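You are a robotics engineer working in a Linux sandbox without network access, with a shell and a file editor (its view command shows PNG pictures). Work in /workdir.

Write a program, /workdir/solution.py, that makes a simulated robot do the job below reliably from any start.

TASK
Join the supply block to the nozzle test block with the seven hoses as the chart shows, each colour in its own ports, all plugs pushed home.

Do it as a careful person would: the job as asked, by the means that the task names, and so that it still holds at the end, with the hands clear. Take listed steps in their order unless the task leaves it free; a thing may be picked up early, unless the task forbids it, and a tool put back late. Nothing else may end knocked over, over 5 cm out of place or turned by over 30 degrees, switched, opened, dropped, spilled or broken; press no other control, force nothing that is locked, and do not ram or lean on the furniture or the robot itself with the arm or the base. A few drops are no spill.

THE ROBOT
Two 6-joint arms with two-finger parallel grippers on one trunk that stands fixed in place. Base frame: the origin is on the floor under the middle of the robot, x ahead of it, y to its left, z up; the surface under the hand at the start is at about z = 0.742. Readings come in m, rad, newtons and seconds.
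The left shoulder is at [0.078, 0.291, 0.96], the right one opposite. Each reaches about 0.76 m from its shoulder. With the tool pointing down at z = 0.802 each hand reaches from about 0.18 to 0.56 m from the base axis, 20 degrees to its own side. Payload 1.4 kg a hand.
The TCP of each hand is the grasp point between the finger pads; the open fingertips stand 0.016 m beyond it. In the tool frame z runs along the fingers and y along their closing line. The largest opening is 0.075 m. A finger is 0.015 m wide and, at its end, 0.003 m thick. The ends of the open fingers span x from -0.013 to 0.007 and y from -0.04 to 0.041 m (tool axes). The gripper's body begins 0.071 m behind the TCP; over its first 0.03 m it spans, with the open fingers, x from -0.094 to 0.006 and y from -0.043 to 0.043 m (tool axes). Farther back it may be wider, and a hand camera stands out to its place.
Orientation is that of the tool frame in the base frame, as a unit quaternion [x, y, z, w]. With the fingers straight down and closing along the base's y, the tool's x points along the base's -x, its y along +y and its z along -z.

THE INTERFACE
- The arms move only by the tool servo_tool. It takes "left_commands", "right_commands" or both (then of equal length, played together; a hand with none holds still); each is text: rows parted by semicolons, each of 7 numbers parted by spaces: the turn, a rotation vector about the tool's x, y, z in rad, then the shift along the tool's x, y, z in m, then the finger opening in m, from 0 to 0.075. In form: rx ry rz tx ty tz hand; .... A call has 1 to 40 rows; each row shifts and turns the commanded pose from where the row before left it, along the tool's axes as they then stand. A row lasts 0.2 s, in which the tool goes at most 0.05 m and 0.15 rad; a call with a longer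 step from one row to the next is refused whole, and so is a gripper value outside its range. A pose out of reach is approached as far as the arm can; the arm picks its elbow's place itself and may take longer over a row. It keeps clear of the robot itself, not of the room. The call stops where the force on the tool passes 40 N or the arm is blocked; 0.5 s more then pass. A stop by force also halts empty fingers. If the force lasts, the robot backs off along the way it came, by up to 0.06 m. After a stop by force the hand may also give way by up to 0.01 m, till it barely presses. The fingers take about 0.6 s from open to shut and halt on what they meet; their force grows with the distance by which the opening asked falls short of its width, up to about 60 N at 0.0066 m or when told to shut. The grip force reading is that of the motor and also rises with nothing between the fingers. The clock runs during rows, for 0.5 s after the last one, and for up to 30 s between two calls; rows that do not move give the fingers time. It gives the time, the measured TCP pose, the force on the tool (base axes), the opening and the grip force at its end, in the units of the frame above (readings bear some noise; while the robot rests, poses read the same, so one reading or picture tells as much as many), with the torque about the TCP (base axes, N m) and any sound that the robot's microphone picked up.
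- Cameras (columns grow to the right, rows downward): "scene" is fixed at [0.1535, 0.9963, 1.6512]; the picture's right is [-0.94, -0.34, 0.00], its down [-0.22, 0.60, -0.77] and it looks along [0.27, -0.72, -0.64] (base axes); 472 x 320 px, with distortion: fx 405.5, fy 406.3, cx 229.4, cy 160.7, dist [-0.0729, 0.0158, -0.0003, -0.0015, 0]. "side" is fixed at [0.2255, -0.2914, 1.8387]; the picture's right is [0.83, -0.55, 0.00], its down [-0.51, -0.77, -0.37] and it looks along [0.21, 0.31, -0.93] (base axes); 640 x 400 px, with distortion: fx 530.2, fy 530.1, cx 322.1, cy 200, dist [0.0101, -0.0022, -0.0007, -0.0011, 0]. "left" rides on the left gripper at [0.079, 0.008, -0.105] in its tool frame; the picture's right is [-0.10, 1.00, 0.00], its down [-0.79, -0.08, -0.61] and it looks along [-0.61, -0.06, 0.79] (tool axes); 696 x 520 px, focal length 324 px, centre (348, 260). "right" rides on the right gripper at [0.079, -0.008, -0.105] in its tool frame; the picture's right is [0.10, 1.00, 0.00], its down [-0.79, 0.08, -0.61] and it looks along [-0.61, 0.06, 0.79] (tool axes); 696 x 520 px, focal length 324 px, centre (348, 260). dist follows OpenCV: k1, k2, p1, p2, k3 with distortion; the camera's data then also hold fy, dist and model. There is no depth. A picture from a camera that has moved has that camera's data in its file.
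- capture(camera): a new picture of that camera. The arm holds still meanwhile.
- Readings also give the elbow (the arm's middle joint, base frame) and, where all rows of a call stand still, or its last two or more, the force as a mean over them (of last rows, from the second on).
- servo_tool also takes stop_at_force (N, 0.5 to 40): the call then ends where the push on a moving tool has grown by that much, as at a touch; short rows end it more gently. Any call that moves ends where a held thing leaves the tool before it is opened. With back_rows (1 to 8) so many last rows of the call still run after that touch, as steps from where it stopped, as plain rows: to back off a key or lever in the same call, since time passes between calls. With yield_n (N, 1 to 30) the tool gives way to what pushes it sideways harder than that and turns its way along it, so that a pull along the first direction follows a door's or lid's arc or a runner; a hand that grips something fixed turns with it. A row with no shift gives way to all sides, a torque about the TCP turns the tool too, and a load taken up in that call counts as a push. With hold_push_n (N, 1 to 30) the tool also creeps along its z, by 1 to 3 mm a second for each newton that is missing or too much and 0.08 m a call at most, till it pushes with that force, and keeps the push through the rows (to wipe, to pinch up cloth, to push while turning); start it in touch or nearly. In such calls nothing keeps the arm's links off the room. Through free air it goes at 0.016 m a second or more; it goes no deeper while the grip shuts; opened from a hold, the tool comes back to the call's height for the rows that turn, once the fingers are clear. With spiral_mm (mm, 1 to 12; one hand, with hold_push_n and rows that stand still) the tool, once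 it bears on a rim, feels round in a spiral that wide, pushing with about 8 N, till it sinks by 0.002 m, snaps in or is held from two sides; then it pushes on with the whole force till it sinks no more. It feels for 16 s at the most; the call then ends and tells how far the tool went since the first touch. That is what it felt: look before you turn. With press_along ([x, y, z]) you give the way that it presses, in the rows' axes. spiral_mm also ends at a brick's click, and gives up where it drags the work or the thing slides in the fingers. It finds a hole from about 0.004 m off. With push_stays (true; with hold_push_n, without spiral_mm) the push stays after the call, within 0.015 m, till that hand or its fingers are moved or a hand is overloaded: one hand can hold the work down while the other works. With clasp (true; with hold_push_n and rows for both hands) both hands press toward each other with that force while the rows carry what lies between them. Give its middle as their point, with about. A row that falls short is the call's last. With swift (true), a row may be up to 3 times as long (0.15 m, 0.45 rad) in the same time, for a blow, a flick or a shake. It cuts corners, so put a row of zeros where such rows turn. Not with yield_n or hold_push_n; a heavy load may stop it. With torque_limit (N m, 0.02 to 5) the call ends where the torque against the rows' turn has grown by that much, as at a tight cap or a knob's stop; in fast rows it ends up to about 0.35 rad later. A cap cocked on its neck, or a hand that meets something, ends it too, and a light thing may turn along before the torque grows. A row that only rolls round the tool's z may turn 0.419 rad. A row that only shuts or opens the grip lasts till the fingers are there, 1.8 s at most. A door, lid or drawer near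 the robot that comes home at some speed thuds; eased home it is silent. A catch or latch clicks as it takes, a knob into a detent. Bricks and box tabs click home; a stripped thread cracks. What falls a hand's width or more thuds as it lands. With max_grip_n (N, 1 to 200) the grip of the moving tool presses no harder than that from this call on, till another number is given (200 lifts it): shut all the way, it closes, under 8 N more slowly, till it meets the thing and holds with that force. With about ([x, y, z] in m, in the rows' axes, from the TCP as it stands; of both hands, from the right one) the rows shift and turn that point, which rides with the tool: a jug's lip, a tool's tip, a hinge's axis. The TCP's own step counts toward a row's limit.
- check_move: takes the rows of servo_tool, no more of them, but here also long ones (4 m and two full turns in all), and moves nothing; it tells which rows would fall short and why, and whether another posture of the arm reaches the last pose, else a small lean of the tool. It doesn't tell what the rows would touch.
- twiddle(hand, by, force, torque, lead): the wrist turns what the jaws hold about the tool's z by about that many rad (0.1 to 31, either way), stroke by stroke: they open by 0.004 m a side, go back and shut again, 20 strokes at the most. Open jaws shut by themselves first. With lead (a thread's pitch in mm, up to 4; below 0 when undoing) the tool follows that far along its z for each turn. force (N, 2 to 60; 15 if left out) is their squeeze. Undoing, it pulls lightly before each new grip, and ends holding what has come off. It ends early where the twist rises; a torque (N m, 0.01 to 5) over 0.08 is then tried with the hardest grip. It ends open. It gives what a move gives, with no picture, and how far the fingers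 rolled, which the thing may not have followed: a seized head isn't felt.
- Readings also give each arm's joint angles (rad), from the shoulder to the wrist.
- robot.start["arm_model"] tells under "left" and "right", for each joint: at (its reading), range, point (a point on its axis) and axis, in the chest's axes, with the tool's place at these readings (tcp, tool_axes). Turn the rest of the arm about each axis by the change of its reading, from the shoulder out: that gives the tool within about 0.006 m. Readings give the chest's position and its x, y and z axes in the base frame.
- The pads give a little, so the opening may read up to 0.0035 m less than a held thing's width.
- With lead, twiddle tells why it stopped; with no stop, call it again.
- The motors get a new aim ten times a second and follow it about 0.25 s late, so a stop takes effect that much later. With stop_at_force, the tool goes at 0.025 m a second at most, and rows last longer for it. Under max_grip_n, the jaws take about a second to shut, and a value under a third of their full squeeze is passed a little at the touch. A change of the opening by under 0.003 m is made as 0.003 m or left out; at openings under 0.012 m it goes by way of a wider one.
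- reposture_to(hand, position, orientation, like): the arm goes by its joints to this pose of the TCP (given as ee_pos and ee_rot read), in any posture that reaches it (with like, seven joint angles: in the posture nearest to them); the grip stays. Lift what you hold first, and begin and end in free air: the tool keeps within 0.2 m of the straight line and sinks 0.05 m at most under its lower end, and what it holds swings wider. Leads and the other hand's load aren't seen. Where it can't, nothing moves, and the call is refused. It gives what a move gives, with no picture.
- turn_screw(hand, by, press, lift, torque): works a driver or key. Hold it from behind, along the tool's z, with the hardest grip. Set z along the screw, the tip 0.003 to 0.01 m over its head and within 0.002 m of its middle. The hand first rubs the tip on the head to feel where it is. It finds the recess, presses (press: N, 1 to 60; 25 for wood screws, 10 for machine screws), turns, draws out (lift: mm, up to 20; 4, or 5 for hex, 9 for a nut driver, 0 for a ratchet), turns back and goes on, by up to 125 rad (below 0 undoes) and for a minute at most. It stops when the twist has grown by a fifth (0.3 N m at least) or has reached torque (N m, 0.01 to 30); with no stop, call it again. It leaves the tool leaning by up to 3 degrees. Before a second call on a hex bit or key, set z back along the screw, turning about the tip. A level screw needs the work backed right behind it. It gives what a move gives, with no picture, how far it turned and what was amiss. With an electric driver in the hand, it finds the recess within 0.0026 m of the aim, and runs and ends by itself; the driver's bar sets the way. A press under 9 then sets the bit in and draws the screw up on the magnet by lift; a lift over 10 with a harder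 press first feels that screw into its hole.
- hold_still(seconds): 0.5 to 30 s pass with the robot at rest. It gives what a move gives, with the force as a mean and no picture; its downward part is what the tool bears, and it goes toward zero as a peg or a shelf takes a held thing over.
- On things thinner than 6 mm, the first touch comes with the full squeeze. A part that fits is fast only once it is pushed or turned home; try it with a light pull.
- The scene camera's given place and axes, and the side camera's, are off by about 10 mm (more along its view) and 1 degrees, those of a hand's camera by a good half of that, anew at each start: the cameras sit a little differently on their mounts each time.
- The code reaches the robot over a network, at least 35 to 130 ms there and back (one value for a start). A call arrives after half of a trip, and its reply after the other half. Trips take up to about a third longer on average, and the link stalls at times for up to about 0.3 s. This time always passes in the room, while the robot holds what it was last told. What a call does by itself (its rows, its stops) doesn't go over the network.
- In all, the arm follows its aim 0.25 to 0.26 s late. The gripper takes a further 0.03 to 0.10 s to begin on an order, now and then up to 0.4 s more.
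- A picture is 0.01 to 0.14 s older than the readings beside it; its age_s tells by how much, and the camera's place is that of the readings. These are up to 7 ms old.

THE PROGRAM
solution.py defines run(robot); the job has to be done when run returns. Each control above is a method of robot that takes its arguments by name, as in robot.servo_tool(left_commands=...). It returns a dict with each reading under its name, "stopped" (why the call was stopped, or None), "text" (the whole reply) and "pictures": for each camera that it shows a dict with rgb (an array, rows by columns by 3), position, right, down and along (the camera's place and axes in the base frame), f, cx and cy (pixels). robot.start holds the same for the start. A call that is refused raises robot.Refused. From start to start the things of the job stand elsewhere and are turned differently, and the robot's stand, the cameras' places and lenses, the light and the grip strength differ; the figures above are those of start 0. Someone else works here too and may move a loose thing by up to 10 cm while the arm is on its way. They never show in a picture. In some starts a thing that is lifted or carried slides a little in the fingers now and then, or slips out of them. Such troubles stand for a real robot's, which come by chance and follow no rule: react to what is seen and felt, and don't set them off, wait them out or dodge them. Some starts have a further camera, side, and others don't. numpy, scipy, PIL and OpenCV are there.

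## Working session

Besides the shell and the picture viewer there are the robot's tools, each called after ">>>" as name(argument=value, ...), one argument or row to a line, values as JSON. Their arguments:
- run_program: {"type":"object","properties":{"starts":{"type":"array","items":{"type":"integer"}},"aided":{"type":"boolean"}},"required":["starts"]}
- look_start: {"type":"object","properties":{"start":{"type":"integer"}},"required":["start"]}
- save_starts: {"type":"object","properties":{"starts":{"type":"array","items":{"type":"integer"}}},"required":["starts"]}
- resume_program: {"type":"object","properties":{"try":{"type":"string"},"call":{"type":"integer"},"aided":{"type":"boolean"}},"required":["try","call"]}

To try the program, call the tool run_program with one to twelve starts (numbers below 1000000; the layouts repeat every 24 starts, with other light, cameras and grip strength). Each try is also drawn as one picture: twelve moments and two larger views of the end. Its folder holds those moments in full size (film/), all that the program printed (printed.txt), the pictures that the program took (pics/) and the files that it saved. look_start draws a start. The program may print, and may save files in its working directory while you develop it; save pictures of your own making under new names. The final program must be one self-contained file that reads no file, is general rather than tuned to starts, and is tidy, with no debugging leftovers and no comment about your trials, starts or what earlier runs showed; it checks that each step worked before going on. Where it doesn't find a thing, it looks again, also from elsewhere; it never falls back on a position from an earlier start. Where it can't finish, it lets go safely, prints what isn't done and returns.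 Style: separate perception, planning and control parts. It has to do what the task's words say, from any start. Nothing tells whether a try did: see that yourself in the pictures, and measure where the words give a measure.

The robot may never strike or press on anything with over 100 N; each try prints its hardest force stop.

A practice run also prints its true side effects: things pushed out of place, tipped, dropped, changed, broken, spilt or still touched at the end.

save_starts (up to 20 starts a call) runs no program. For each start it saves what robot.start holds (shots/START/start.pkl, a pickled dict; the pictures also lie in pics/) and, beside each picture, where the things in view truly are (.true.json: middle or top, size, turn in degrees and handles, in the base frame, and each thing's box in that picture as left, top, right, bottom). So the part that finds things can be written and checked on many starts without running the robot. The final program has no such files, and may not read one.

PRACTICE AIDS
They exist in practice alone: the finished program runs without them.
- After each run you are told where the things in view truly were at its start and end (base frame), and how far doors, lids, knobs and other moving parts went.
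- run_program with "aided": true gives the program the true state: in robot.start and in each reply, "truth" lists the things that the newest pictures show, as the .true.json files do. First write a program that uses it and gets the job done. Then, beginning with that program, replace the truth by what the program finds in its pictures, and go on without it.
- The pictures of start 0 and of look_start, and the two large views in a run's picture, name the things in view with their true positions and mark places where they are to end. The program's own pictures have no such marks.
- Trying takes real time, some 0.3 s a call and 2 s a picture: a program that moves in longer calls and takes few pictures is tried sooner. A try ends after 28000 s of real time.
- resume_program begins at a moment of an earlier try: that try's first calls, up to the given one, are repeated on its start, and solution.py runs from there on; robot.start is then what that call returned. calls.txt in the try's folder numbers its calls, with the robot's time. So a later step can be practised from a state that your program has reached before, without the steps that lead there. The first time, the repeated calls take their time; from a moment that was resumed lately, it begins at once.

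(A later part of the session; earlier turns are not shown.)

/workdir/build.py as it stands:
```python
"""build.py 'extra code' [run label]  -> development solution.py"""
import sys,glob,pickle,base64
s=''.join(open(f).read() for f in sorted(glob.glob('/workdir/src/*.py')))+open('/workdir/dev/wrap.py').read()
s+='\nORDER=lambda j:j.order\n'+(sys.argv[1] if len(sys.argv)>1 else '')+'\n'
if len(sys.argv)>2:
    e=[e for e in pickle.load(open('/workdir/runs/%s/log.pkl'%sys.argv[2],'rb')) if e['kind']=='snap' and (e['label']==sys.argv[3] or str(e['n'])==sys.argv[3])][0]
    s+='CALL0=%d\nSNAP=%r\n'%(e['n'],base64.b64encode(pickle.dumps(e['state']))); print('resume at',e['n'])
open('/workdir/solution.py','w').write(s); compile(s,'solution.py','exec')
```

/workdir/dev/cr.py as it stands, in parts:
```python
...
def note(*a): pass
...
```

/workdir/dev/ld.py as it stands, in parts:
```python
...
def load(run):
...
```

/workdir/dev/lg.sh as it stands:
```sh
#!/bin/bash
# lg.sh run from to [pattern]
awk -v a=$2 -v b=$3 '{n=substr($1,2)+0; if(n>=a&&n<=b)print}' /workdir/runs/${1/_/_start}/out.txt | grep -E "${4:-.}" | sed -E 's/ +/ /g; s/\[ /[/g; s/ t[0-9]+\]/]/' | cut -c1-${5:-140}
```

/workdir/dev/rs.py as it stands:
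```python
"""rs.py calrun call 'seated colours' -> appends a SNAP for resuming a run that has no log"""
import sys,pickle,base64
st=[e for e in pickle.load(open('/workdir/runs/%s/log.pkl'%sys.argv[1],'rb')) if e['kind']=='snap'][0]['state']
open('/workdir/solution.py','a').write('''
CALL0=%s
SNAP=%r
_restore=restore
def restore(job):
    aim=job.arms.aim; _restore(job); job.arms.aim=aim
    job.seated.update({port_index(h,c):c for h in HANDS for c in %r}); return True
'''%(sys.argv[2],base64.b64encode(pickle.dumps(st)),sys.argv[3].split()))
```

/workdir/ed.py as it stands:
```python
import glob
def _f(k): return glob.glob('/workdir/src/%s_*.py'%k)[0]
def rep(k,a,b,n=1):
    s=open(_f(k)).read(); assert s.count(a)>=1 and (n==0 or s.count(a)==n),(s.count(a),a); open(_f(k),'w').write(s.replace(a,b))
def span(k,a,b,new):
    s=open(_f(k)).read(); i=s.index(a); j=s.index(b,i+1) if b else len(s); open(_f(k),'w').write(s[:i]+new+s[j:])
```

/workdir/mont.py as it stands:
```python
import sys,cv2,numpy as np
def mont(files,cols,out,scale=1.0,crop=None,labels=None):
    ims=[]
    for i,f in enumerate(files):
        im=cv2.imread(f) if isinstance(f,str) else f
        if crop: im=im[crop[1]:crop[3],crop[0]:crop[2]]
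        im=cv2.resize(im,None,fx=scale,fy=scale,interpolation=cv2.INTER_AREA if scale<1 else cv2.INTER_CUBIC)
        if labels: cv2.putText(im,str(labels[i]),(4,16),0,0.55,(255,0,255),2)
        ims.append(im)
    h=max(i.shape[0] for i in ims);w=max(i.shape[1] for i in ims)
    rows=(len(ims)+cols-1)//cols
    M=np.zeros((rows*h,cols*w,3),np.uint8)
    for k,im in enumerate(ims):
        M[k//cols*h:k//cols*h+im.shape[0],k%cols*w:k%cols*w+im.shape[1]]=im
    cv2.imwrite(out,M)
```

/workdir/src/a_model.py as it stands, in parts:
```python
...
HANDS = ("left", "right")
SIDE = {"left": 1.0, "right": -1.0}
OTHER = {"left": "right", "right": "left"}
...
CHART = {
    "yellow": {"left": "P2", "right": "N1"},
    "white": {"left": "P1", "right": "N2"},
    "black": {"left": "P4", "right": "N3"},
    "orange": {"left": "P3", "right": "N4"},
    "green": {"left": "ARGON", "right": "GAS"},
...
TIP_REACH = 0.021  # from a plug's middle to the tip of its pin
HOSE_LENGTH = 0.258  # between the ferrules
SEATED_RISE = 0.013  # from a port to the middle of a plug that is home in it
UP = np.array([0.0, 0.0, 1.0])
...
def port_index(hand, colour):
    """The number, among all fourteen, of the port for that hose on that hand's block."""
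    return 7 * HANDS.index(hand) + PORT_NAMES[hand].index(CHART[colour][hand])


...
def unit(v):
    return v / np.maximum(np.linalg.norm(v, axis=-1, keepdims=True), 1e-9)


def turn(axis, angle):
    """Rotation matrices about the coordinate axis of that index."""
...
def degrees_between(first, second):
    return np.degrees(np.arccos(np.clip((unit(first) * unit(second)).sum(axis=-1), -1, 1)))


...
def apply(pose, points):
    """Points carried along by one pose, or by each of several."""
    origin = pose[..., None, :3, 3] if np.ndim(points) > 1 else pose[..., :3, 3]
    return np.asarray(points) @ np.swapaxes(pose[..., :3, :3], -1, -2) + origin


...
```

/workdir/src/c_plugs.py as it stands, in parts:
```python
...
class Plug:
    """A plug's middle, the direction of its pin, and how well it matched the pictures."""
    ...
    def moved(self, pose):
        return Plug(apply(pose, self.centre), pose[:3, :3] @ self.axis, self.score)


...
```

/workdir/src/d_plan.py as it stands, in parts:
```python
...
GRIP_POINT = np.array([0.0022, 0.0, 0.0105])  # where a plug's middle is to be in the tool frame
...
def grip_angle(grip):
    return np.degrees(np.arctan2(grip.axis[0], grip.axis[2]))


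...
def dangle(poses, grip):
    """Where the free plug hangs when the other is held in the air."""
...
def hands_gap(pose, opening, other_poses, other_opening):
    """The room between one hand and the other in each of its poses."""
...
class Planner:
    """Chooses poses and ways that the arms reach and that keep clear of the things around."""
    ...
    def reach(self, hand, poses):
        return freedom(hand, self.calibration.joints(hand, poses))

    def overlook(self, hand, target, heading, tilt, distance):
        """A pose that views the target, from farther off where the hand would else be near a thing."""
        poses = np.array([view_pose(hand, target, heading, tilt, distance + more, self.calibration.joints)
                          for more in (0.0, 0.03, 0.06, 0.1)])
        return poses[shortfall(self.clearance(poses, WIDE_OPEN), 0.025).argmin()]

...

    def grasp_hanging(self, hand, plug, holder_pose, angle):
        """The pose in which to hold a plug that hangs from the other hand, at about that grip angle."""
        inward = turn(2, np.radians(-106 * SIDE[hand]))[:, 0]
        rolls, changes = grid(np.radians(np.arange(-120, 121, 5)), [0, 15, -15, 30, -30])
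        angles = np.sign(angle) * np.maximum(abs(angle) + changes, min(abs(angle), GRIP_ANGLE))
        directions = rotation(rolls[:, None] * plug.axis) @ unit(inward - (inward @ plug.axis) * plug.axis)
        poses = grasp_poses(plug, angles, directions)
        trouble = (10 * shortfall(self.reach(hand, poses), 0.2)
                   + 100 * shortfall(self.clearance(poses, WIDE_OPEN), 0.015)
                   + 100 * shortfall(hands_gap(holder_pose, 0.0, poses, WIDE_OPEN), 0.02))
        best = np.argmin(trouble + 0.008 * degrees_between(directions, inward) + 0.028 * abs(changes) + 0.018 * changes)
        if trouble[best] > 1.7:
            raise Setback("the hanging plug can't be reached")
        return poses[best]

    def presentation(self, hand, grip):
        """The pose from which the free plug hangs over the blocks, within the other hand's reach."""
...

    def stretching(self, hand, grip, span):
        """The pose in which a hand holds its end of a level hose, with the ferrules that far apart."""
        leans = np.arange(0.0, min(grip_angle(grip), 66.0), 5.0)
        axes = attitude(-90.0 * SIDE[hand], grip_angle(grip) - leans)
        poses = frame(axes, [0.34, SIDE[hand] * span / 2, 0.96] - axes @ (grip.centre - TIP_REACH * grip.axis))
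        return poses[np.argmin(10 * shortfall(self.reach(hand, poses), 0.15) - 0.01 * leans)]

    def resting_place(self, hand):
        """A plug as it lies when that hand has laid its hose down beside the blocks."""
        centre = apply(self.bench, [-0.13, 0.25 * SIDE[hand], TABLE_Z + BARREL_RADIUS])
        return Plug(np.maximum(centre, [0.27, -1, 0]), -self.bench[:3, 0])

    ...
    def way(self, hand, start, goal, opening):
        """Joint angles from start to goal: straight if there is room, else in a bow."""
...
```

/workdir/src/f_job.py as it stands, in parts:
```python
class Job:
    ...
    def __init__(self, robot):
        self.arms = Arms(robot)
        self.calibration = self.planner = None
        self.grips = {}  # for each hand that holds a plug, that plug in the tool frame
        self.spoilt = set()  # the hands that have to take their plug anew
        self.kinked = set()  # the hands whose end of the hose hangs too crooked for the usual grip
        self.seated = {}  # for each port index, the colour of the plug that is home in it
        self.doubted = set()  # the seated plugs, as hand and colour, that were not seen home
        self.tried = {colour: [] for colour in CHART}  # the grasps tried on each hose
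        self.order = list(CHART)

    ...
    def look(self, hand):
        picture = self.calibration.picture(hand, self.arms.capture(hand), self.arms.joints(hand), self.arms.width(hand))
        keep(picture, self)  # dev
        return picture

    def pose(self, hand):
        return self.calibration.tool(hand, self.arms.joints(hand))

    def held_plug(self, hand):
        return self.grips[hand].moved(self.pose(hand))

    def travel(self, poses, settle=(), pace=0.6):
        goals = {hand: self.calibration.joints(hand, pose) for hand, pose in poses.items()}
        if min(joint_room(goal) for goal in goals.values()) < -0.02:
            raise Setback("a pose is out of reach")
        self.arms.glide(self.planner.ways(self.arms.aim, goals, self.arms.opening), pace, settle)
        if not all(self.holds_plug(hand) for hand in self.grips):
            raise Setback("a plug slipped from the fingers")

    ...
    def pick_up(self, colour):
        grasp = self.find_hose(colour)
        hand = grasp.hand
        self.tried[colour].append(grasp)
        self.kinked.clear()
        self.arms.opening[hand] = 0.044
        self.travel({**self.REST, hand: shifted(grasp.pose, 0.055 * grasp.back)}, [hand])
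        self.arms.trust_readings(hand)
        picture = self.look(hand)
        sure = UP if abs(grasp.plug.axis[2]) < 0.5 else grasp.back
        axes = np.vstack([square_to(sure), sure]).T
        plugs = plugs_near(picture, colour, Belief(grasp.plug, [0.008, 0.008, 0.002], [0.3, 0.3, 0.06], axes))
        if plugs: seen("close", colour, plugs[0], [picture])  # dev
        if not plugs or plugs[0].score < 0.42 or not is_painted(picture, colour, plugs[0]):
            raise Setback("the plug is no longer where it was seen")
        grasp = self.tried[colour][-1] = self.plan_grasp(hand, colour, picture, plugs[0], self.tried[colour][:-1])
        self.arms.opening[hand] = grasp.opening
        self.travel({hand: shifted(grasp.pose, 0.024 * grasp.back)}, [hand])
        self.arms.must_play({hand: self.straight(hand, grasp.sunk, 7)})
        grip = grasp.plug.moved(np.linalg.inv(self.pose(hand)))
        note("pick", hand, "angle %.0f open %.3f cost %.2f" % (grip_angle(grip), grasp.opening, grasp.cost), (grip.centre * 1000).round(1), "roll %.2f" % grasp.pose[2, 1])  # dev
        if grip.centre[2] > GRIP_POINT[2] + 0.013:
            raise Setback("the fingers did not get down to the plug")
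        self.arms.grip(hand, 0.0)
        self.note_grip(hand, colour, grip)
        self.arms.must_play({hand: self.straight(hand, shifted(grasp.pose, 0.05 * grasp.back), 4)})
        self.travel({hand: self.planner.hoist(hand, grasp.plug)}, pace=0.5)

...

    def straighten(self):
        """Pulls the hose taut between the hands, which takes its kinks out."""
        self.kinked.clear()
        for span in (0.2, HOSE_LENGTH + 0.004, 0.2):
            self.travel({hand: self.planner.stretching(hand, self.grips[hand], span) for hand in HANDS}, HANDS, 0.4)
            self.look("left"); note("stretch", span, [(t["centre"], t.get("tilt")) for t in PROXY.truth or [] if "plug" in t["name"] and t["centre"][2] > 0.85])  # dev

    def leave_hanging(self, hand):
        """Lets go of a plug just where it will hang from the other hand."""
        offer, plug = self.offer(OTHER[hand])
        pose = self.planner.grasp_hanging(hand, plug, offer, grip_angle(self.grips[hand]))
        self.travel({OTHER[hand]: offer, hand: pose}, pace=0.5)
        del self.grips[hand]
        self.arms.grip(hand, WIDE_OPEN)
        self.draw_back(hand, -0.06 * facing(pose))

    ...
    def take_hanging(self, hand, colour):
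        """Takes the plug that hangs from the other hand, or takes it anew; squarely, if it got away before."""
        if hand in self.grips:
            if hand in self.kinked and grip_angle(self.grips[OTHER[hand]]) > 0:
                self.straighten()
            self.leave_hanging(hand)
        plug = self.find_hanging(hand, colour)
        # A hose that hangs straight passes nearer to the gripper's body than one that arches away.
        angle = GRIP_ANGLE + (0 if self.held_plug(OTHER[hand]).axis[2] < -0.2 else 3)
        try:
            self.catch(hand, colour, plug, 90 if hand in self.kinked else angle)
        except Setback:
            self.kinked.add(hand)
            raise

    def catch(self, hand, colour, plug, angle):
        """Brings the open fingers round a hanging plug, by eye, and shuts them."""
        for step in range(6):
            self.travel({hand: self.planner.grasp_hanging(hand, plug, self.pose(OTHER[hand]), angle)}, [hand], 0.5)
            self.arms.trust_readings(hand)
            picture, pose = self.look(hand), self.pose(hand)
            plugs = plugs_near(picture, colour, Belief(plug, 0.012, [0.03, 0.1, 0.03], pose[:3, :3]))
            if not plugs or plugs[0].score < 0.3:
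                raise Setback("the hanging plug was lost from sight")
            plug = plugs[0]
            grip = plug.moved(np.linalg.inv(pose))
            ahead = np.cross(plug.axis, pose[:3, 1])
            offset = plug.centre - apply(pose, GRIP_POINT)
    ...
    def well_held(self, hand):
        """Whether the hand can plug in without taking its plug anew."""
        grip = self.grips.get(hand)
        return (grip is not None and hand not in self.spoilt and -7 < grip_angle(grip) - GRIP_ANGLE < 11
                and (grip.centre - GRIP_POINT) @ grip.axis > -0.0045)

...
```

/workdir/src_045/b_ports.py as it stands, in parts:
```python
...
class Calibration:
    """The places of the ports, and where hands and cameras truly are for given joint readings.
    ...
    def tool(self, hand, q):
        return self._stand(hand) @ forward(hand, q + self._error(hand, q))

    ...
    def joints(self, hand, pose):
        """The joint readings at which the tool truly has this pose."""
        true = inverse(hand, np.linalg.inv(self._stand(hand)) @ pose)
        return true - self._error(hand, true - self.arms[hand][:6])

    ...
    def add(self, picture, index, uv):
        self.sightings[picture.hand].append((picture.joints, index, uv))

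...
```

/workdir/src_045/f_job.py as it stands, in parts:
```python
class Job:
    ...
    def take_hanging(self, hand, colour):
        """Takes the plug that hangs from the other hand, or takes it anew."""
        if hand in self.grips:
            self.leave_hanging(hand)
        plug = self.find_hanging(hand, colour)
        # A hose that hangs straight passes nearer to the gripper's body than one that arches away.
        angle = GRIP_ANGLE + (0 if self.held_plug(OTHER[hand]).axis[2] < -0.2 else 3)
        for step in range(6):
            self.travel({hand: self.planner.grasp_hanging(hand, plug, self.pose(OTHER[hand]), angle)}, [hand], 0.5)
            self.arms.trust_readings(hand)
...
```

```bash
cd /workdir; dev/lg.sh 047_2407 0 2000 . 170 | head -90
```

```text
[300] ===== hose orange
[303] lying orange 0.66 [0.278 0.147 0.746] T[279 142 747] tilt 90 d[-0.7 5.3 -1. ]
[303] lying orange 0.61 [0.548 0.186 0.746] T[545 178 748] tilt 85 d[2.8 7.7 -1.7]
[303] best cost 0.07 left
[305] close orange 0.73 T[279 142 747] tilt 90 d[-1.4 5.6 -1.4]
[307] pick left angle 57 open 0.028 cost 0.07 [0.6 0.4 14.8] roll 0.00
[309] held orange 0.60 w 0.0125 angle 57 [3.6 -0.2 13.6] T[276 142 747] tilt 90 d[-0.3 5. 1.2]
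[315] hanging orange 0.58 off [34.9 18.7 28.5] [-0.13 -0.6 -0.79] [1, 1] T[386 -31 990] tilt 38 d[-1.1 4.7 -1.5]
[317] near orange 0.32 angle 54 short -1.2 [-17.4 -16.5 -14.2] [-0.11 -0.61 -0.78] T[427 17 993] tilt 37 d[-26.3 -36. 16.8]
[319] SETBACK the hanging plug was lost from sight
[319] ===== setback
Setback: the hanging plug was lost from sight.
[325] hanging orange 0.57 off [33.2 19.9 25.1] [-0.1 -0.59 -0.8 ] [1, 1] T[384 -29 987] tilt 38 d[-0.8 3.9 -1.9]
[327] near orange 0.64 angle 90 short -0.5 [-1.7 -0.6 -0.4] [-0.13 -0.6 -0.79] T[384 -29 987] tilt 38 d[0.5 4.5 -0.9]
[330] held orange 0.56 w 0.0129 angle 90 [2.3 0.2 13.3] T[383 -30 988] tilt 38 d[-0.3 8.4 -1.7]
[332] stretch 0.2 [([0.341, 0.109, 0.949], 55), ([0.338, -0.128, 0.951], 66)]
[334] stretch 0.262 [([0.342, 0.134, 0.948], 54), ([0.339, -0.151, 0.954], 64)]
[336] stretch 0.2 [([0.34, 0.11, 0.949], 56), ([0.339, -0.127, 0.952], 65)]
[343] hanging orange 0.60 off [32.7 25. 18.6] [-0.08 -0.53 -0.84] [1, 1] T[383 -25 980] tilt 32 d[-0.3 5. -1.4]
[345] near orange 0.32 angle 54 short 6.6 [-20.7 -21.2 -6.7] [0.12 -0.56 -0.82] T[415 26 981] tilt 29 d[-8.6 -32.3 11.4]
[347] near orange 0.65 angle 58 short 45.9 [-43.9 -18.7 27.1] [0.28 -0.54 -0.8 ] T[426 38 990] tilt 31 d[-3.4 7.3 -3.8]
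[349] near orange 0.77 angle 70 short 21.3 [-5.6 -8.4 20.7] [0.3 -0.52 -0.8 ] T[432 22 997] tilt 34 d[-3. 11.5 -2.5]
[351] near orange 0.77 angle 78 short 0.6 [3.8 -10.1 1.5] [0.28 -0.51 -0.81] T[446 14 1004] tilt 35 d[-5.4 9.4 -3.4]
[353] near orange 0.68 angle 78 short 7.0 [9.2 32.5 9.2] [0.19 -0.54 -0.82] T[411 12 981] tilt 29 d[2.3 1.8 1.6]
[355] near orange 0.67 angle 82 short -4.6 [12.1 26.8 -2.6] [0.06 -0.55 -0.83] T[390 -6 977] tilt 30 d[0.3 3.3 -1.4]
[355] SETBACK the hanging plug kept moving away
[355] ===== setback
Setback: the hanging plug kept moving away.
[361] hanging orange 0.59 off [32.5 28.4 19.5] [-0.05 -0.54 -0.84] [1, 1] T[383 -21 981] tilt 31 d[-0.5 4.4 -1.5]
[363] near orange 0.64 angle 90 short 0.9 [0.3 0.1 0.9] [-0.04 -0.54 -0.84] T[383 -21 981] tilt 31 d[0.5 5.1 -1. ]
[366] held orange 0.49 w 0.0129 angle 90 [1.1 0.2 12.1] T[383 -21 982] tilt 32 d[-1.3 7.7 -1.2]
[368] stretch 0.2 [([0.341, 0.11, 0.949], 56), ([0.336, -0.128, 0.952], 64)]
[370] stretch 0.262 [([0.342, 0.134, 0.947], 54), ([0.337, -0.151, 0.953], 63)]
[372] stretch 0.2 [([0.341, 0.11, 0.948], 56), ([0.338, -0.128, 0.95], 64)]
[379] hanging orange 0.57 off [30.7 26.3 15.5] [-0.09 -0.52 -0.85] [1, 1] T[381 -24 977] tilt 31 d[-0.3 5.3 -1.5]
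[381] near orange 0.31 angle 54 short 9.6 [-21. -22.3 -3. ] [0.06 -0.54 -0.84] T[414 25 977] tilt 29 d[-8.2 -28.9 9.2]
[383] near orange 0.62 angle 59 short 43.1 [-41.7 -16.4 25.8] [0.25 -0.53 -0.81] T[426 33 987] tilt 31 d[-4.2 11.2 -3.8]
[385] near orange 0.79 angle 70 short 15.6 [-2.7 -12.1 15.6] [0.27 -0.51 -0.81] T[434 20 996] tilt 32 d[-2.6 7.4 -3. ]
[387] SETBACK the hanging plug was lost from sight
[387] ===== setback
Setback: the hanging plug was lost from sight.
[393] hanging orange 0.59 off [31.5 29.1 19.5] [-0.04 -0.51 -0.86] [1, 1] T[381 -21 982] tilt 31 d[0.5 5.1 -2.5]
[395] near orange 0.64 angle 90 short 0.3 [-1.3 0.4 0.3] [-0.04 -0.51 -0.86] T[380 -20 981] tilt 30 d[-0.3 5.5 -1.2]
[398] held orange 0.47 w 0.0129 angle 90 [1. 0.2 12.7] T[380 -20 981] tilt 30 d[-0.9 7.9 -0.8]
[400] stretch 0.2 [([0.343, 0.111, 0.951], 56), ([0.337, -0.13, 0.95], 65)]
[402] stretch 0.262 [([0.344, 0.134, 0.949], 54), ([0.339, -0.152, 0.953], 63)]
[404] stretch 0.2 [([0.343, 0.11, 0.951], 56), ([0.339, -0.128, 0.951], 64)]
[411] hanging orange 0.59 off [30.9 27.7 15.5] [-0.03 -0.48 -0.88] [1, 1] T[380 -23 977] tilt 30 d[0.9 5.7 -1.5]
[413] near orange 0.63 angle 54 short 42.1 [-40.1 -20.1 23.6] [0.15 -0.47 -0.87] T[403 20 975] tilt 27 d[1.1 6. -2.9]
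[415] near orange 0.80 angle 65 short 6.1 [-2.7 -18.8 5.5] [0.18 -0.47 -0.87] T[418 1 987] tilt 32 d[1.1 6.9 -1.3]
[417] near orange 0.77 angle 69 short 2.6 [-6.3 -18.9 0.4] [0.24 -0.46 -0.86] T[439 6 996] tilt 34 d[-2.6 10.1 -3.3]
[419] near orange 0.63 angle 71 short 19.1 [-2.7 37.3 19.6] [0.09 -0.48 -0.87] T[397 9 975] tilt 29 d[1.6 10.9 -2.1]
[421] near orange 0.67 angle 79 short -5.0 [13.2 27.2 -2.2] [-0.03 -0.49 -0.87] T[379 -19 975] tilt 31 d[-2.2 12.8 -2.5]
[423] near orange 0.67 angle 79 short -7.8 [3.4 2. -7.3] [-0.07 -0.5 -0.87] T[378 -21 977] tilt 30 d[-0.5 6.9 -1.4]
[426] held orange 0.53 w 0.0129 angle 79 [0.8 0.2 9.2] T[377 -23 979] tilt 30 d[-0.2 7.4 -1.6]
[433] hanging orange 0.56 off [27.4 27.4 14.4] [-0.06 -0.49 -0.87] [1, 1] T[377 -22 976] tilt 30 d[0.4 4.4 -1.6]
[435] near orange 0.64 angle 54 short 41.9 [-42.4 -21.8 21.6] [0.12 -0.48 -0.87] T[401 25 974] tilt 26 d[-1. 4.5 -2.1]
[437] near orange 0.79 angle 65 short 11.4 [-7.5 -20.8 9. ] [0.16 -0.47 -0.87] T[416 7 986] tilt 30 d[1.8 8.4 -1.2]
[439] near orange 0.68 angle 71 short -4.6 [-3.8 -25.7 -6.2] [0.29 -0.44 -0.85] T[444 9 996] tilt 34 d[0.1 5.9 -1.3]
[441] near orange 0.64 angle 71 short 12.0 [3.4 37.8 14. ] [0.13 -0.48 -0.87] T[407 9 977] tilt 28 d[1.8 3.3 -0.3]
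[443] near orange 0.66 angle 77 short -6.4 [10.7 28.8 -4.1] [-0. -0.51 -0.86] T[382 -14 976] tilt 30 d[2.7 5.5 -1.5]
Traceback (most recent call last):
 File "solution.py", line 1308, in look
 picture = self.calibration.picture(hand, self.arms.capture(hand), self.arms.joints(hand), self.arms.width(hand))
 ~~~~~~~~~~~~~~~~~^^^^^^
 File "solution.py", line 1277, in capture
 reply = self._listen(self.robot.capture(camera=hand))
 ~~~~~~~~~~~~~~~~~~^^^^^^^^^^^^^
 File "solution.py", line 1850, in call
 if s.t-s.t0>globals().get('TMAX',1e9): raise SystemError('time limit')
 ^^^^^^^^^^^^^^^^^^^^^^^^^^^^^^^
SystemError: time limit
END t818 real 747 cpu 28 calls 444
```

```bash
cd /workdir/dev; export OMP_NUM_THREADS=1; cat > t.py <<'E'
from ld import *
L,caps,_=load('047_start2407'); st=[e for e in L if e['kind']=='snap'][0]['state']
cal=Calibration.__new__(Calibration); cal.__dict__.update(st['cal'])
ims=[];lab=[]
for c in caps:
    if c['n'] in (314,315,327,332,334,336,342,343,410): ims.append(cv2.imread(c['file'])[::-1,::-1].copy()); lab.append(str(c['n']))
    if c['n'] in (332,334,336):
        r=[e for e in L if e['n']==c['n']-1 and e['kind']=='servo_tool'][0]['r']
        print(c['n'],apply(cal.tool('left',c['q']),GRIP_POINT),apply(cal.tool('right',c['qo']),GRIP_POINT),r['left_wrist_force'],r['right_wrist_force'])
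mont(ims,3,'/workdir/v/c.png',0.75,labels=lab)
E
python3 t.py; ls ../runs/047_start2407/film | head -20
```

```text
332 [0.3406 0.1161 0.9523] [ 0.3394 -0.1222  0.9518] [-4.5, 3.4, -2.5] [-0.7, -1.2, -0.1]
334 [0.3424 0.1414 0.9522] [ 0.3412 -0.147   0.9548] [0.5, -1.1, 0.4] [-1.0, 1.2, -0.3]
336 [0.3398 0.1166 0.9527] [ 0.3402 -0.1209  0.9523] [2.6, -2.0, 0.9] [-2.5, -1.4, 0.0]
00_0s.png
01_36s.png
02_59s.png
03_98s.png
04_127s.png
05_190s.png
06_242s.png
07_350s.png
08_435s.png
09_600s.png
10_708s.png
11_819s.png
```

View /workdir/v/c.png

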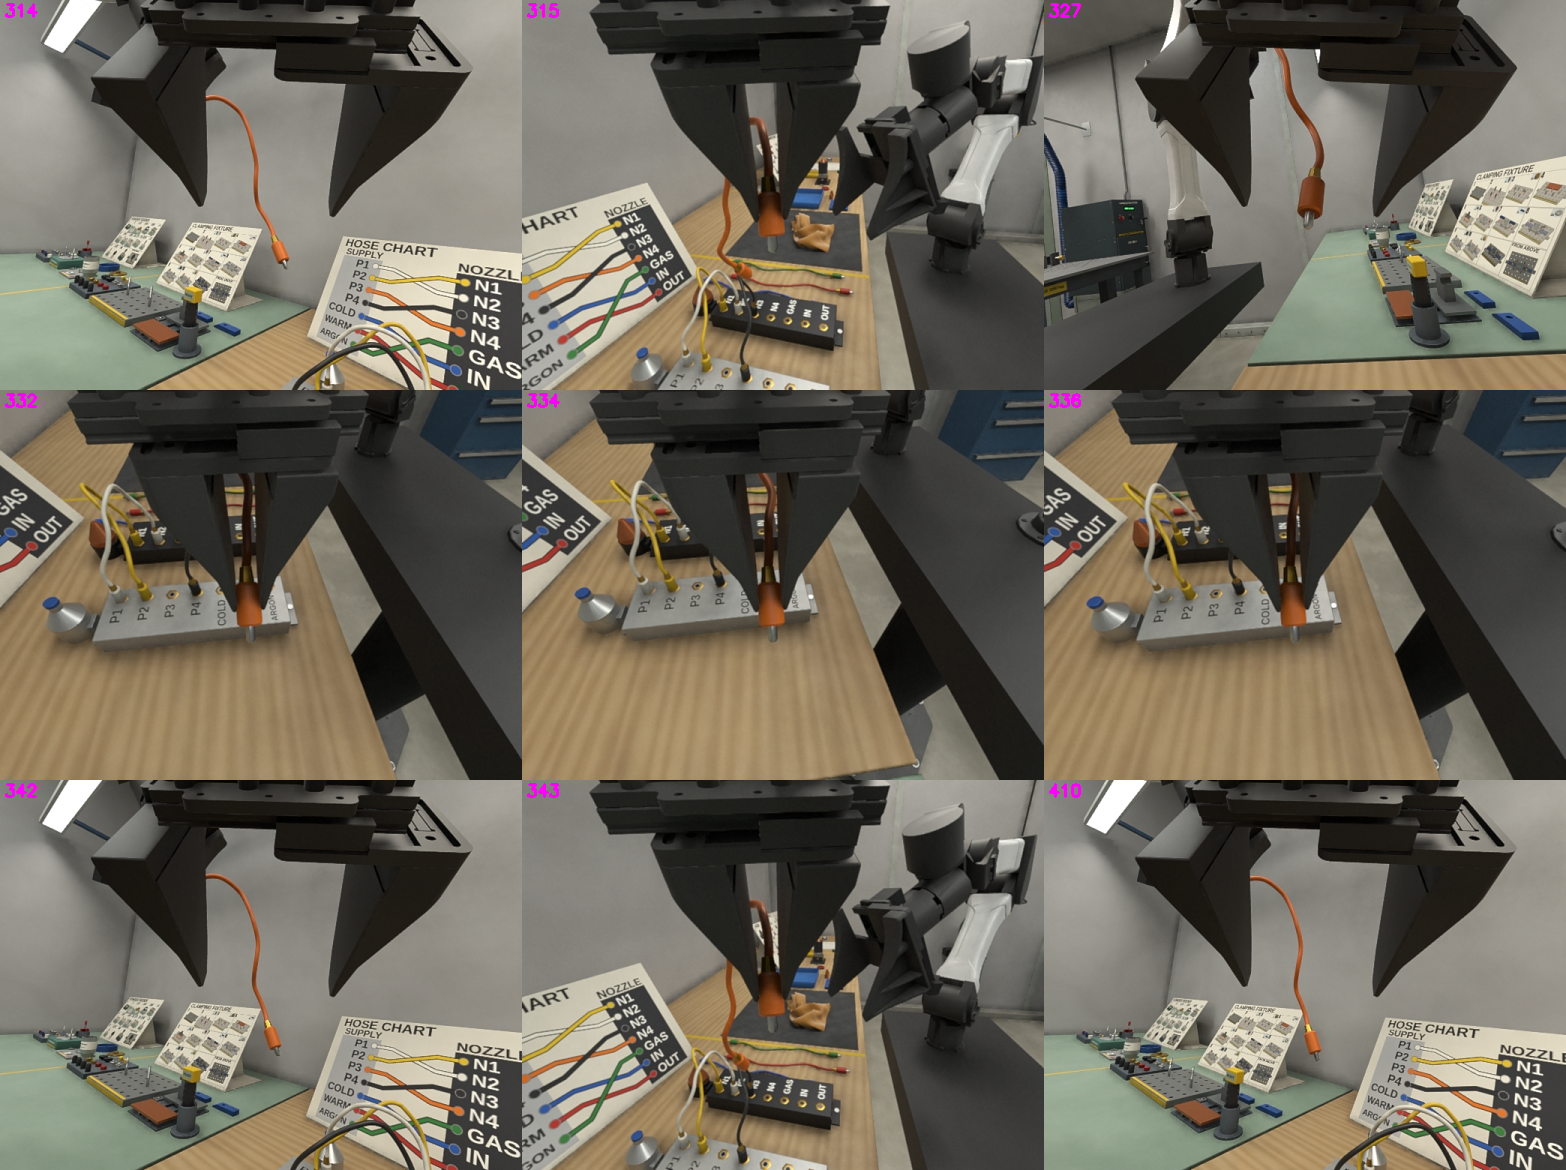

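```bash
cd /workdir; python3 - <<'E'
from ed import *
rep('f','''        for span in (0.2, HOSE_LENGTH + 0.004, 0.2):''','''        # The soft arms give way by the excess, and pull with a few newtons.
        for span in (0.2, HOSE_LENGTH + 0.045, 0.22):''')
rep('f','''self.look("left"); note("stretch", span,''','''self.look("left"); note("stretch", span, [self.held_plug(h).centre[1].round(3) for h in HANDS], [degrees_between(self.held_plug(h).axis, -UP).round() for h in HANDS], [self.arms.reply[h + "_wrist_force"] for h in HANDS],''')
E
python3 build.py 'TMAX=170
ORDER=lambda j:["orange"]
_pu=Job.pick_up
Job.pick_up=lambda j,c:(_pu(j,c),j.kinked.add("right"))
Job.inspect=lambda j: 1/0'; python3 dev/rs.py 046_start2407 300 'yellow white black'
```

```text
(no output)
```

>>> resume_program(
  try="045_start2407",
  call=300,
  aided=true,
)

```text
start 2407: the program ran to its end; ended at 731 s after 93 calls; force stops 0; side effects: hs orange a is still touched; hs orange b is still touched; picture: runs/048_start2407/film.png
truly, at the start (base frame, m): white hose middle [0.483, 0.147, 0.744]; white hose plug middle [0.335, 0.157, 0.747], turned 86.0 degrees; white hose plug middle [0.631, 0.136, 0.747], turned 86.0 degrees; yellow hose middle [0.483, 0.074, 0.744]; yellow hose plug middle [0.34, 0.116, 0.747], turned 74.0 degrees; yellow hose plug middle [0.625, 0.032, 0.747], turned 73.0 degrees; orange hose middle [0.398, 0.122, 0.744]; orange hose plug middle [0.254, 0.157, 0.747], turned 77.0 degrees; orange hose plug middle [0.542, 0.088, 0.747], turned 77.0 degrees; black hose middle [0.386, 0.043, 0.744]; black hose plug middle [0.239, 0.057, 0.747], turned 85.0 degrees; black hose plug middle [0.534, 0.03, 0.747], turned 85.0 degrees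; blue hose middle [0.478, -0.264, 0.744]; blue hose plug middle [0.33, -0.251, 0.747], turned 85.0 degrees; blue hose plug middle [0.625, -0.278, 0.747], turned 85.0 degrees; red hose middle [0.413, -0.308, 0.744]
truly, at the end (base frame, m): white hose middle [0.499, -0.108, 0.862]; white hose plug middle [0.518, -0.043, 0.787], turned 0.0 degrees; white hose plug middle [0.482, -0.167, 0.787], turned -14.0 degrees; yellow hose middle [0.511, -0.112, 0.86]; yellow hose plug middle [0.482, -0.043, 0.787], turned 54.0 degrees; yellow hose plug middle [0.518, -0.167, 0.787], turned -27.0 degrees; orange hose middle [0.333, -0.005, 1.094]; orange hose plug middle [0.305, 0.077, 1.118], turned -85.0 degrees; orange hose plug middle [0.35, -0.046, 0.962], turned 173.0 degrees; black hose middle [0.432, -0.108, 0.862]; black hose plug middle [0.411, -0.043, 0.787], turned -19.0 degrees; black hose plug middle [0.446, -0.167, 0.787], turned 9.0 degrees; blue hose middle [0.478, -0.264, 0.744]; blue hose plug middle [0.33, -0.251, 0.747], turned 85.0 degrees; blue hose plug middle [0.625, -0.278, 0.747], turned 85.0 degrees; red hose middle [0.413, -0.308, 0.744]
```

```bash
cd /workdir; dev/lg.sh 048_2407 0 2000 . 190 | head -60
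```

```text
[300] ===== hose orange
[303] lying orange 0.65 [0.278 0.147 0.746] T[279 142 747] tilt 90 d[-0.7 5.3 -0.8]
[303] lying orange 0.61 [0.548 0.186 0.746] T[545 178 748] tilt 85 d[2.9 7.7 -1.7]
[303] best cost 0.07 left
[305] close orange 0.72 T[279 142 747] tilt 90 d[-0.5 6.1 -0.8]
[307] pick left angle 57 open 0.028 cost 0.07 [-0.2 0.1 13.2] roll 0.00
[309] held orange 0.59 w 0.0129 angle 57 [3.6 -0.1 12.8] T[276 143 747] tilt 89 d[-0.3 5.1 1.6]
[315] hanging orange 0.57 off [42.8 22.5 27.3] [-0.13 -0.6 -0.79] [1, 1] T[394 -27 989] tilt 38 d[-1.2 4.5 -1.7]
[317] near orange 0.65 angle 90 short 0.1 [-1.8 -1.6 0.1] [-0.11 -0.61 -0.79] T[394 -27 989] tilt 38 d[-0.8 6.4 -0.7]
[320] held orange 0.52 w 0.0129 angle 90 [1.5 0.2 11.6] T[394 -27 989] tilt 38 d[-0.7 7.4 -1. ]
[322] stretch 0.2 [np.float64(0.119), np.float64(-0.123)] [np.float64(56.0), np.float64(66.0)] [[-0.5, 0.8, -0.2], [-1.5, -1.6, -0.2]] [([0.34, 0.111, 0.945], 55), ([0.339, -0.129, 0.951], 6
[324] stretch 0.303 [np.float64(0.147), np.float64(-0.154)] [np.float64(51.0), np.float64(61.0)] [[0.2, -4.3, -0.3], [-1.1, 4.4, 0.7]] [([0.345, 0.136, 0.945], 50), ([0.34, -0.157, 0.958], 6
[326] stretch 0.22 [np.float64(0.128), np.float64(-0.131)] [np.float64(55.0), np.float64(65.0)] [[4.0, -2.2, 1.7], [-1.3, -0.3, 0.2]] [([0.34, 0.12, 0.947], 55), ([0.339, -0.137, 0.954], 65)
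[333] hanging orange 0.58 off [37.2 27.8 17.8] [-0.05 -0.46 -0.88] [1, 1] T[387 -23 980] tilt 27 d[0.2 5.8 -2.2]
[335] near orange 0.57 angle 54 short 37.4 [-41.1 -29.9 17.5] [0.16 -0.46 -0.87] T[419 16 981] tilt 27 d[-0.3 10. -3.4]
[337] near orange 0.80 angle 65 short 6.8 [-9.4 -19.3 3. ] [0.2 -0.45 -0.87] T[437 7 999] tilt 30 d[-1.9 6.6 -2. ]
[339] near orange 0.64 angle 68 short -2.2 [-7.9 -29.2 -5.5] [0.34 -0.42 -0.84] T[462 15 1008] tilt 34 d[0.8 6.7 -0.2]
[341] SETBACK the hanging plug was lost from sight
[341] ===== setback
Setback: the hanging plug was lost from sight.
[347] hanging orange 0.63 off [37.9 31.9 19.7] [-0.04 -0.45 -0.89] [1, 1] T[388 -18 981] tilt 27 d[-0.1 4.9 -1.3]
[349] near orange 0.64 angle 90 short 0.0 [1.1 0.8 0. ] [-0.05 -0.46 -0.89] T[388 -18 981] tilt 27 d[-0.4 5.5 -0.6]
[352] held orange 0.45 w 0.0129 angle 90 [1. 0.3 11.9] T[388 -18 982] tilt 27 d[-1.1 7.4 -1.5]
[354] stretch 0.2 [np.float64(0.118), np.float64(-0.122)] [np.float64(55.0), np.float64(66.0)] [[1.1, -0.4, 0.4], [1.8, 0.3, 0.2]] [([0.341, 0.111, 0.946], 55), ([0.338, -0.129, 0.951], 65)]
[356] stretch 0.303 [np.float64(0.146), np.float64(-0.155)] [np.float64(50.0), np.float64(62.0)] [[2.4, -5.8, 0.9], [2.6, 4.1, 0.1]] [([0.347, 0.135, 0.945], 50), ([0.34, -0.159, 0.956], 61)
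[358] stretch 0.22 [np.float64(0.126), np.float64(-0.131)] [np.float64(55.0), np.float64(66.0)] [[1.9, -0.7, -0.6], [-0.4, -0.5, -0.3]] [([0.341, 0.118, 0.947], 55), ([0.338, -0.138, 0.952],
[365] hanging orange 0.60 off [34.6 28.5 15.6] [-0.05 -0.43 -0.9 ] [1, 1] T[385 -21 977] tilt 26 d[-0.4 4.5 -1.4]
[367] near orange 0.65 angle 54 short 31.1 [-33.4 -28.7 14.6] [0.12 -0.41 -0.9 ] T[413 9 982] tilt 26 d[-1.1 10.7 -2.6]
[369] near orange 0.75 angle 64 short -0.3 [-8.1 -25.6 -4.3] [0.2 -0.4 -0.89] T[438 -2 1001] tilt 30 d[-0.9 9.4 -3.2]
[371] near orange 0.66 angle 64 short -1.7 [-7.9 -27. -5.7] [0.33 -0.37 -0.87] T[459 8 1013] tilt 32 d[1.8 8.2 -0.1]
[373] near orange 0.72 angle 64 short -5.1 [-5. -23.8 -8.1] [0.4 -0.36 -0.84] T[481 13 1024] tilt 36 d[1. 6.7 -0.8]
[375] SETBACK the hanging plug was lost from sight
[375] ===== setback
Setback: the hanging plug was lost from sight.
[381] hanging orange 0.58 off [33. 29.2 18.6] [-0.06 -0.43 -0.9 ] [1, 1] T[383 -20 980] tilt 26 d[-0. 4.2 -1.4]
[383] near orange 0.63 angle 90 short -1.6 [0.9 -0.1 -1.6] [-0.08 -0.41 -0.91] T[383 -20 980] tilt 26 d[1.3 2.8 -0.6]
[386] held orange 0.47 w 0.0129 angle 88 [0.5 0.2 15. ] T[383 -21 982] tilt 25 d[-0.5 8.5 -1.1]
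[388] stretch 0.2 [np.float64(0.118), np.float64(-0.123)] [np.float64(55.0), np.float64(66.0)] [[4.5, -1.6, 1.1], [0.5, -0.4, 0.1]] [([0.342, 0.11, 0.948], 55), ([0.338, -0.13, 0.953], 67)]
[390] stretch 0.303 [np.float64(0.147), np.float64(-0.153)] [np.float64(50.0), np.float64(61.0)] [[-1.6, -3.3, 0.5], [2.0, 4.7, 0.6]] [([0.347, 0.136, 0.946], 50), ([0.342, -0.158, 0.958], 6
[392] stretch 0.22 [np.float64(0.127), np.float64(-0.131)] [np.float64(55.0), np.float64(66.0)] [[2.9, -1.9, 0.4], [-0.2, -0.6, -0.2]] [([0.341, 0.119, 0.948], 55), ([0.337, -0.139, 0.952], 
Traceback (most recent call last):
 File "solution.py", line 1271, in grip
 self.play({hand: [self.aim[hand]]})
 ~~~~~~~~~^^^^^^^^^^^^^^^^^^^^^^^^^^
 File "solution.py", line 1232, in play
 self.reply = self._listen(self.robot.servo_tool(**commands))
 ~~~~~~~~~~~~~~~~~~~~~^^^^^^^^^^^^
 File "solution.py", line 1851, in call
 if s.t-s.t0>globals().get('TMAX',1e9): raise SystemError('time limit')
 ^^^^^^^^^^^^^^^^^^^^^^^^^^^^^^^
SystemError: time limit
END t731 real 460 cpu 18 calls 393
```

```bash
cd /workdir; python3 - <<'E'
from ed import *
span('d','''    def stretching(''','''    def resting_place''','')
rep('a','''HOSE_LENGTH = 0.258  # between the ferrules
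''','')
span('f','''    def straighten(''','''    def leave_hanging''','')
rep('f','''        self.kinked = set()  # the hands whose end of the hose hangs too crooked for the usual grip
''','''        self.misses = dict.fromkeys(HANDS, 0)  # how often the hanging plug got away from each hand
''')
rep('f','''        self.kinked.clear()
''','''        self.misses = dict.fromkeys(HANDS, 0)
''')
rep('f','''or takes it anew; squarely, if it got away before."""''','''or takes it anew."""''')
rep('f','''            if hand in self.kinked and grip_angle(self.grips[OTHER[hand]]) > 0:
                self.straighten()
''','')
rep('f','''90 if hand in self.kinked else angle)''','''angle)''')
rep('f','''            self.kinked.add(hand)
            raise
''','''            self.misses[hand] += 1
            raise
''')
span('f','''        try:
            self.catch(''','''    def catch(''','''        try:
            self.catch(hand, colour, plug, angle)
        finally:
            self.misses[hand] += not self.well_held(hand)

''')
rep('f','''how often the hanging plug got away from each hand''','''how often each hand failed to get a good grip on this hose''')
rep('f','''            self.travel({hand: self.planner.grasp_hanging(hand, plug, self.pose(OTHER[hand]), angle)}, [hand], 0.5)
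''','''            pose = self.planner.grasp_hanging(hand, plug, self.pose(OTHER[hand]), angle, self.misses[hand])
            self.travel({hand: pose}, [hand], 0.5)
''')
rep('d','''    def grasp_hanging(self, hand, plug, holder_pose, angle):
        """The pose in which to hold a plug that hangs from the other hand, at about that grip angle."""
        inward = turn(2, np.radians(-106 * SIDE[hand]))[:, 0]
''','''    def grasp_hanging(self, hand, plug, holder_pose, angle, misses=0):
        """The pose in which to hold a plug that hangs from the other hand, at about that grip angle.

        After a miss the hand comes from another side, as a bend in the hose may stand in its way.
        """
        inward = turn(2, np.radians((-106, -25, -65)[misses % 3] * SIDE[hand]))[:, 0]
''')
E
cd dev; cat > t.py <<'E'
from ld import *
def note(*a): print(*a)
L,caps,_=load('046_start2407'); st=[e for e in L if e['kind']=='snap'][0]['state']
cal=Calibration.__new__(Calibration); cal.__dict__.update(st['cal'])
seated={port_index(h,c):c for h in HANDS for c in list(CHART)[:6]}
P=Planner(cal,seated)
def G(a): return Plug(GRIP_POINT,turn(1,np.radians(a))@UP)
for holder in HANDS:
 t=OTHER[holder]; s=SIDE[holder]
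 for a in (57,-90):
  off=P.presentation(holder,G(a)); c=dangle(off,G(a))
  for d,ax in(([0,0,0],[0,-.14,-1]),([.035,.028,.018],[-.05,-.45,-.89]),([.035,.02,.028],[-.13,-.6,-.79]),([0,0,0.01],[.4,-.4,-.8]),([0,0,.01],[-.4,-.4,-.8])):
    pl=Plug(c+np.array(d)*[1,s,1],unit(np.array(ax)*[1,s,1])); out=[]
    v=P.overlook(t,c,-35,60,.25)
    for m in range(3):
        try:
            p=P.grasp_hanging(t,pl,off,54,m); ah=np.cross(pl.axis,p[:3,1])
            W=cal.tool(t,P.way(t,cal.joints(t,v),cal.joints(t,p),.075))
            out.append('h%4.0f lean%5.2f a%3.0f r%.2f g%.3f/%.3f'%(np.degrees(np.arctan2(ah[1],ah[0]))*s,-ah[2],grip_angle(pl.moved(np.linalg.inv(p))),P.reach(t,p),hands_gap(off,0,p,.075),hands_gap(off,0,W,.075).min()))
        except Setback as e: out.append(str(e))
    print(t[0],a,ax,' | '.join(out))
E
python3 t.py
```

```text
r 57 [0, -0.14, -1] h 106 lean 0.13 a 54 r0.37 g0.208/0.196 | h  25 lean 0.06 a 54 r0.91 g0.085/0.085 | h  65 lean 0.13 a 54 r0.97 g0.190/0.187
r 57 [-0.05, -0.45, -0.89] h  89 lean 0.45 a 54 r0.27 g0.064/0.064 | h  19 lean 0.22 a 54 r0.78 g0.028/0.028 | h  61 lean 0.42 a 54 r0.64 g0.051/0.051
r 57 [-0.13, -0.6, -0.79] h  64 lean 0.60 a 54 r0.26 g0.045/0.045 | h  32 lean 0.48 a 54 r0.47 g0.021/0.021 | h  58 lean 0.59 a 54 r0.32 g0.043/0.043
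r 57 [0.4, -0.4, -0.8] h  95 lean 0.48 a 54 r0.67 g0.086/0.086 | h  31 lean-0.16 a 54 r0.70 g0.090/0.088 | h  59 lean 0.16 a 54 r0.82 g0.097/0.097
r 57 [-0.4, -0.4, -0.8] h  81 lean 0.50 a 54 r0.20 g0.084/0.084 | h  16 lean 0.53 a 54 r0.37 g0.042/0.042 | h  74 lean 0.53 a 54 r0.28 g0.082/0.082
r -90 [0, -0.14, -1] h 106 lean 0.13 a 54 r0.37 g0.151/0.149 | h  25 lean 0.06 a 54 r0.91 g0.122/0.122 | h  65 lean 0.13 a 54 r0.97 g0.141/0.141
r -90 [-0.05, -0.45, -0.89] h  89 lean 0.45 a 54 r0.27 g0.053/0.041 | h  19 lean 0.22 a 54 r0.78 g0.057/0.057 | h  61 lean 0.42 a 54 r0.64 g0.057/0.052
r -90 [-0.13, -0.6, -0.79] h  64 lean 0.60 a 54 r0.26 g0.047/0.035 | h  13 lean 0.32 a 54 r0.44 g0.035/0.035 | h  58 lean 0.59 a 54 r0.32 g0.044/0.039
r -90 [0.4, -0.4, -0.8] h  95 lean 0.48 a 54 r0.67 g0.105/0.100 | h  31 lean-0.16 a 54 r0.70 g0.142/0.142 | h  59 lean 0.16 a 54 r0.82 g0.125/0.125
r -90 [-0.4, -0.4, -0.8] h  81 lean 0.50 a 54 r0.20 g0.107/0.053 | h  16 lean 0.53 a 54 r0.37 g0.052/0.052 | h  74 lean 0.53 a 54 r0.28 g0.057/0.049
l 57 [0, -0.14, -1] h 106 lean 0.13 a 54 r0.52 g0.207/0.185 | h  25 lean 0.06 a 54 r0.88 g0.079/0.079 | h  65 lean 0.13 a 54 r0.92 g0.094/0.094
l 57 [-0.05, -0.45, -0.89] h 100 lean 0.44 a 54 r0.21 g0.071/0.070 | h  24 lean 0.25 a 54 r0.88 g0.025/0.025 | h  61 lean 0.42 a 54 r0.76 g0.054/0.054
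l 57 [-0.13, -0.6, -0.79] h  77 lean 0.61 a 54 r0.26 g0.060/0.057 | h  32 lean 0.48 a 54 r0.57 g0.020/0.020 | h  58 lean 0.59 a 54 r0.44 g0.052/0.049
l 57 [0.4, -0.4, -0.8] h  95 lean 0.48 a 54 r0.78 g0.086/0.086 | h  31 lean-0.16 a 54 r0.68 g0.081/0.077 | h  59 lean 0.16 a 54 r0.79 g0.089/0.089
l 57 [-0.4, -0.4, -0.8] h  91 lean 0.44 a 54 r0.21 g0.091/0.091 | h  16 lean 0.53 a 54 r0.47 g0.040/0.040 | h  74 lean 0.53 a 54 r0.42 g0.086/0.083
l -90 [0, -0.14, -1] h 106 lean 0.13 a 54 r0.52 g0.151/0.150 | h  25 lean 0.06 a 54 r0.88 g0.122/0.122 | h  65 lean 0.13 a 54 r0.92 g0.141/0.141
l -90 [-0.05, -0.45, -0.89] h 100 lean 0.44 a 54 r0.21 g0.091/0.043 | h  19 lean 0.22 a 54 r0.86 g0.057/0.057 | h  61 lean 0.42 a 54 r0.76 g0.057/0.053
l -90 [-0.13, -0.6, -0.79] h  77 lean 0.61 a 54 r0.26 g0.045/0.029 | h  13 lean 0.32 a 54 r0.52 g0.035/0.035 | h  58 lean 0.59 a 54 r0.44 g0.044/0.039
l -90 [0.4, -0.4, -0.8] h  95 lean 0.48 a 54 r0.78 g0.105/0.105 | h  31 lean-0.16 a 54 r0.68 g0.142/0.142 | h  59 lean 0.16 a 54 r0.79 g0.125/0.125
l -90 [-0.4, -0.4, -0.8] h  91 lean 0.44 a 54 r0.21 g0.112/0.110 | h  16 lean 0.53 a 54 r0.47 g0.052/0.052 | h  74 lean 0.53 a 54 r0.42 g0.057/0.050
```

```bash
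cd /workdir; python3 build.py 'TMAX=150
ORDER=lambda j:["orange"]
_pu=Job.pick_up
Job.pick_up=lambda j,c:(_pu(j,c),j.misses.update(right=1))
Job.inspect=lambda j: 1/0'; python3 dev/rs.py 046_start2407 300 'yellow white black'
```

```text
(no output)
```

>>> resume_program(
  try="045_start2407",
  call=300,
  aided=true,
)

```text
start 2407: the program ran to its end; ended at 714 s after 83 calls; force stops 0; side effects: hs orange a is still touched; hs orange hose is still touched; picture: runs/049_start2407/film.png
truly, at the start (base frame, m): white hose middle [0.483, 0.147, 0.744]; white hose plug middle [0.335, 0.157, 0.747], turned 86.0 degrees; white hose plug middle [0.631, 0.136, 0.747], turned 86.0 degrees; yellow hose middle [0.483, 0.074, 0.744]; yellow hose plug middle [0.34, 0.116, 0.747], turned 74.0 degrees; yellow hose plug middle [0.625, 0.032, 0.747], turned 73.0 degrees; orange hose middle [0.398, 0.122, 0.744]; orange hose plug middle [0.254, 0.157, 0.747], turned 77.0 degrees; orange hose plug middle [0.542, 0.088, 0.747], turned 77.0 degrees; black hose middle [0.386, 0.043, 0.744]; black hose plug middle [0.239, 0.057, 0.747], turned 85.0 degrees; black hose plug middle [0.534, 0.03, 0.747], turned 85.0 degrees; blue hose middle [0.478, -0.264, 0.744]; blue hose plug middle [0.33, -0.251, 0.747], turned 85.0 degrees; blue hose plug middle [0.625, -0.278, 0.747], turned 85.0 degrees; red hose middle [0.413, -0.308, 0.744]
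truly, at the end (base frame, m): white hose middle [0.499, -0.108, 0.862]; white hose plug middle [0.518, -0.043, 0.787], turned 0.0 degrees; white hose plug middle [0.482, -0.167, 0.787], turned -14.0 degrees; yellow hose middle [0.511, -0.112, 0.86]; yellow hose plug middle [0.482, -0.043, 0.787], turned 54.0 degrees; yellow hose plug middle [0.518, -0.167, 0.787], turned -27.0 degrees; orange hose middle [0.347, 0.057, 1.092]; orange hose plug middle [0.294, 0.071, 1.129], turned -96.0 degrees; orange hose plug middle [0.382, 0.052, 0.961], turned -133.0 degrees; black hose middle [0.432, -0.108, 0.862]; black hose plug middle [0.411, -0.043, 0.787], turned -19.0 degrees; black hose plug middle [0.446, -0.167, 0.787], turned 9.0 degrees; blue hose middle [0.478, -0.264, 0.744]; blue hose plug middle [0.33, -0.251, 0.747], turned 85.0 degrees; blue hose plug middle [0.625, -0.278, 0.747], turned 85.0 degrees; red hose middle [0.413, -0.308, 0.744]
```

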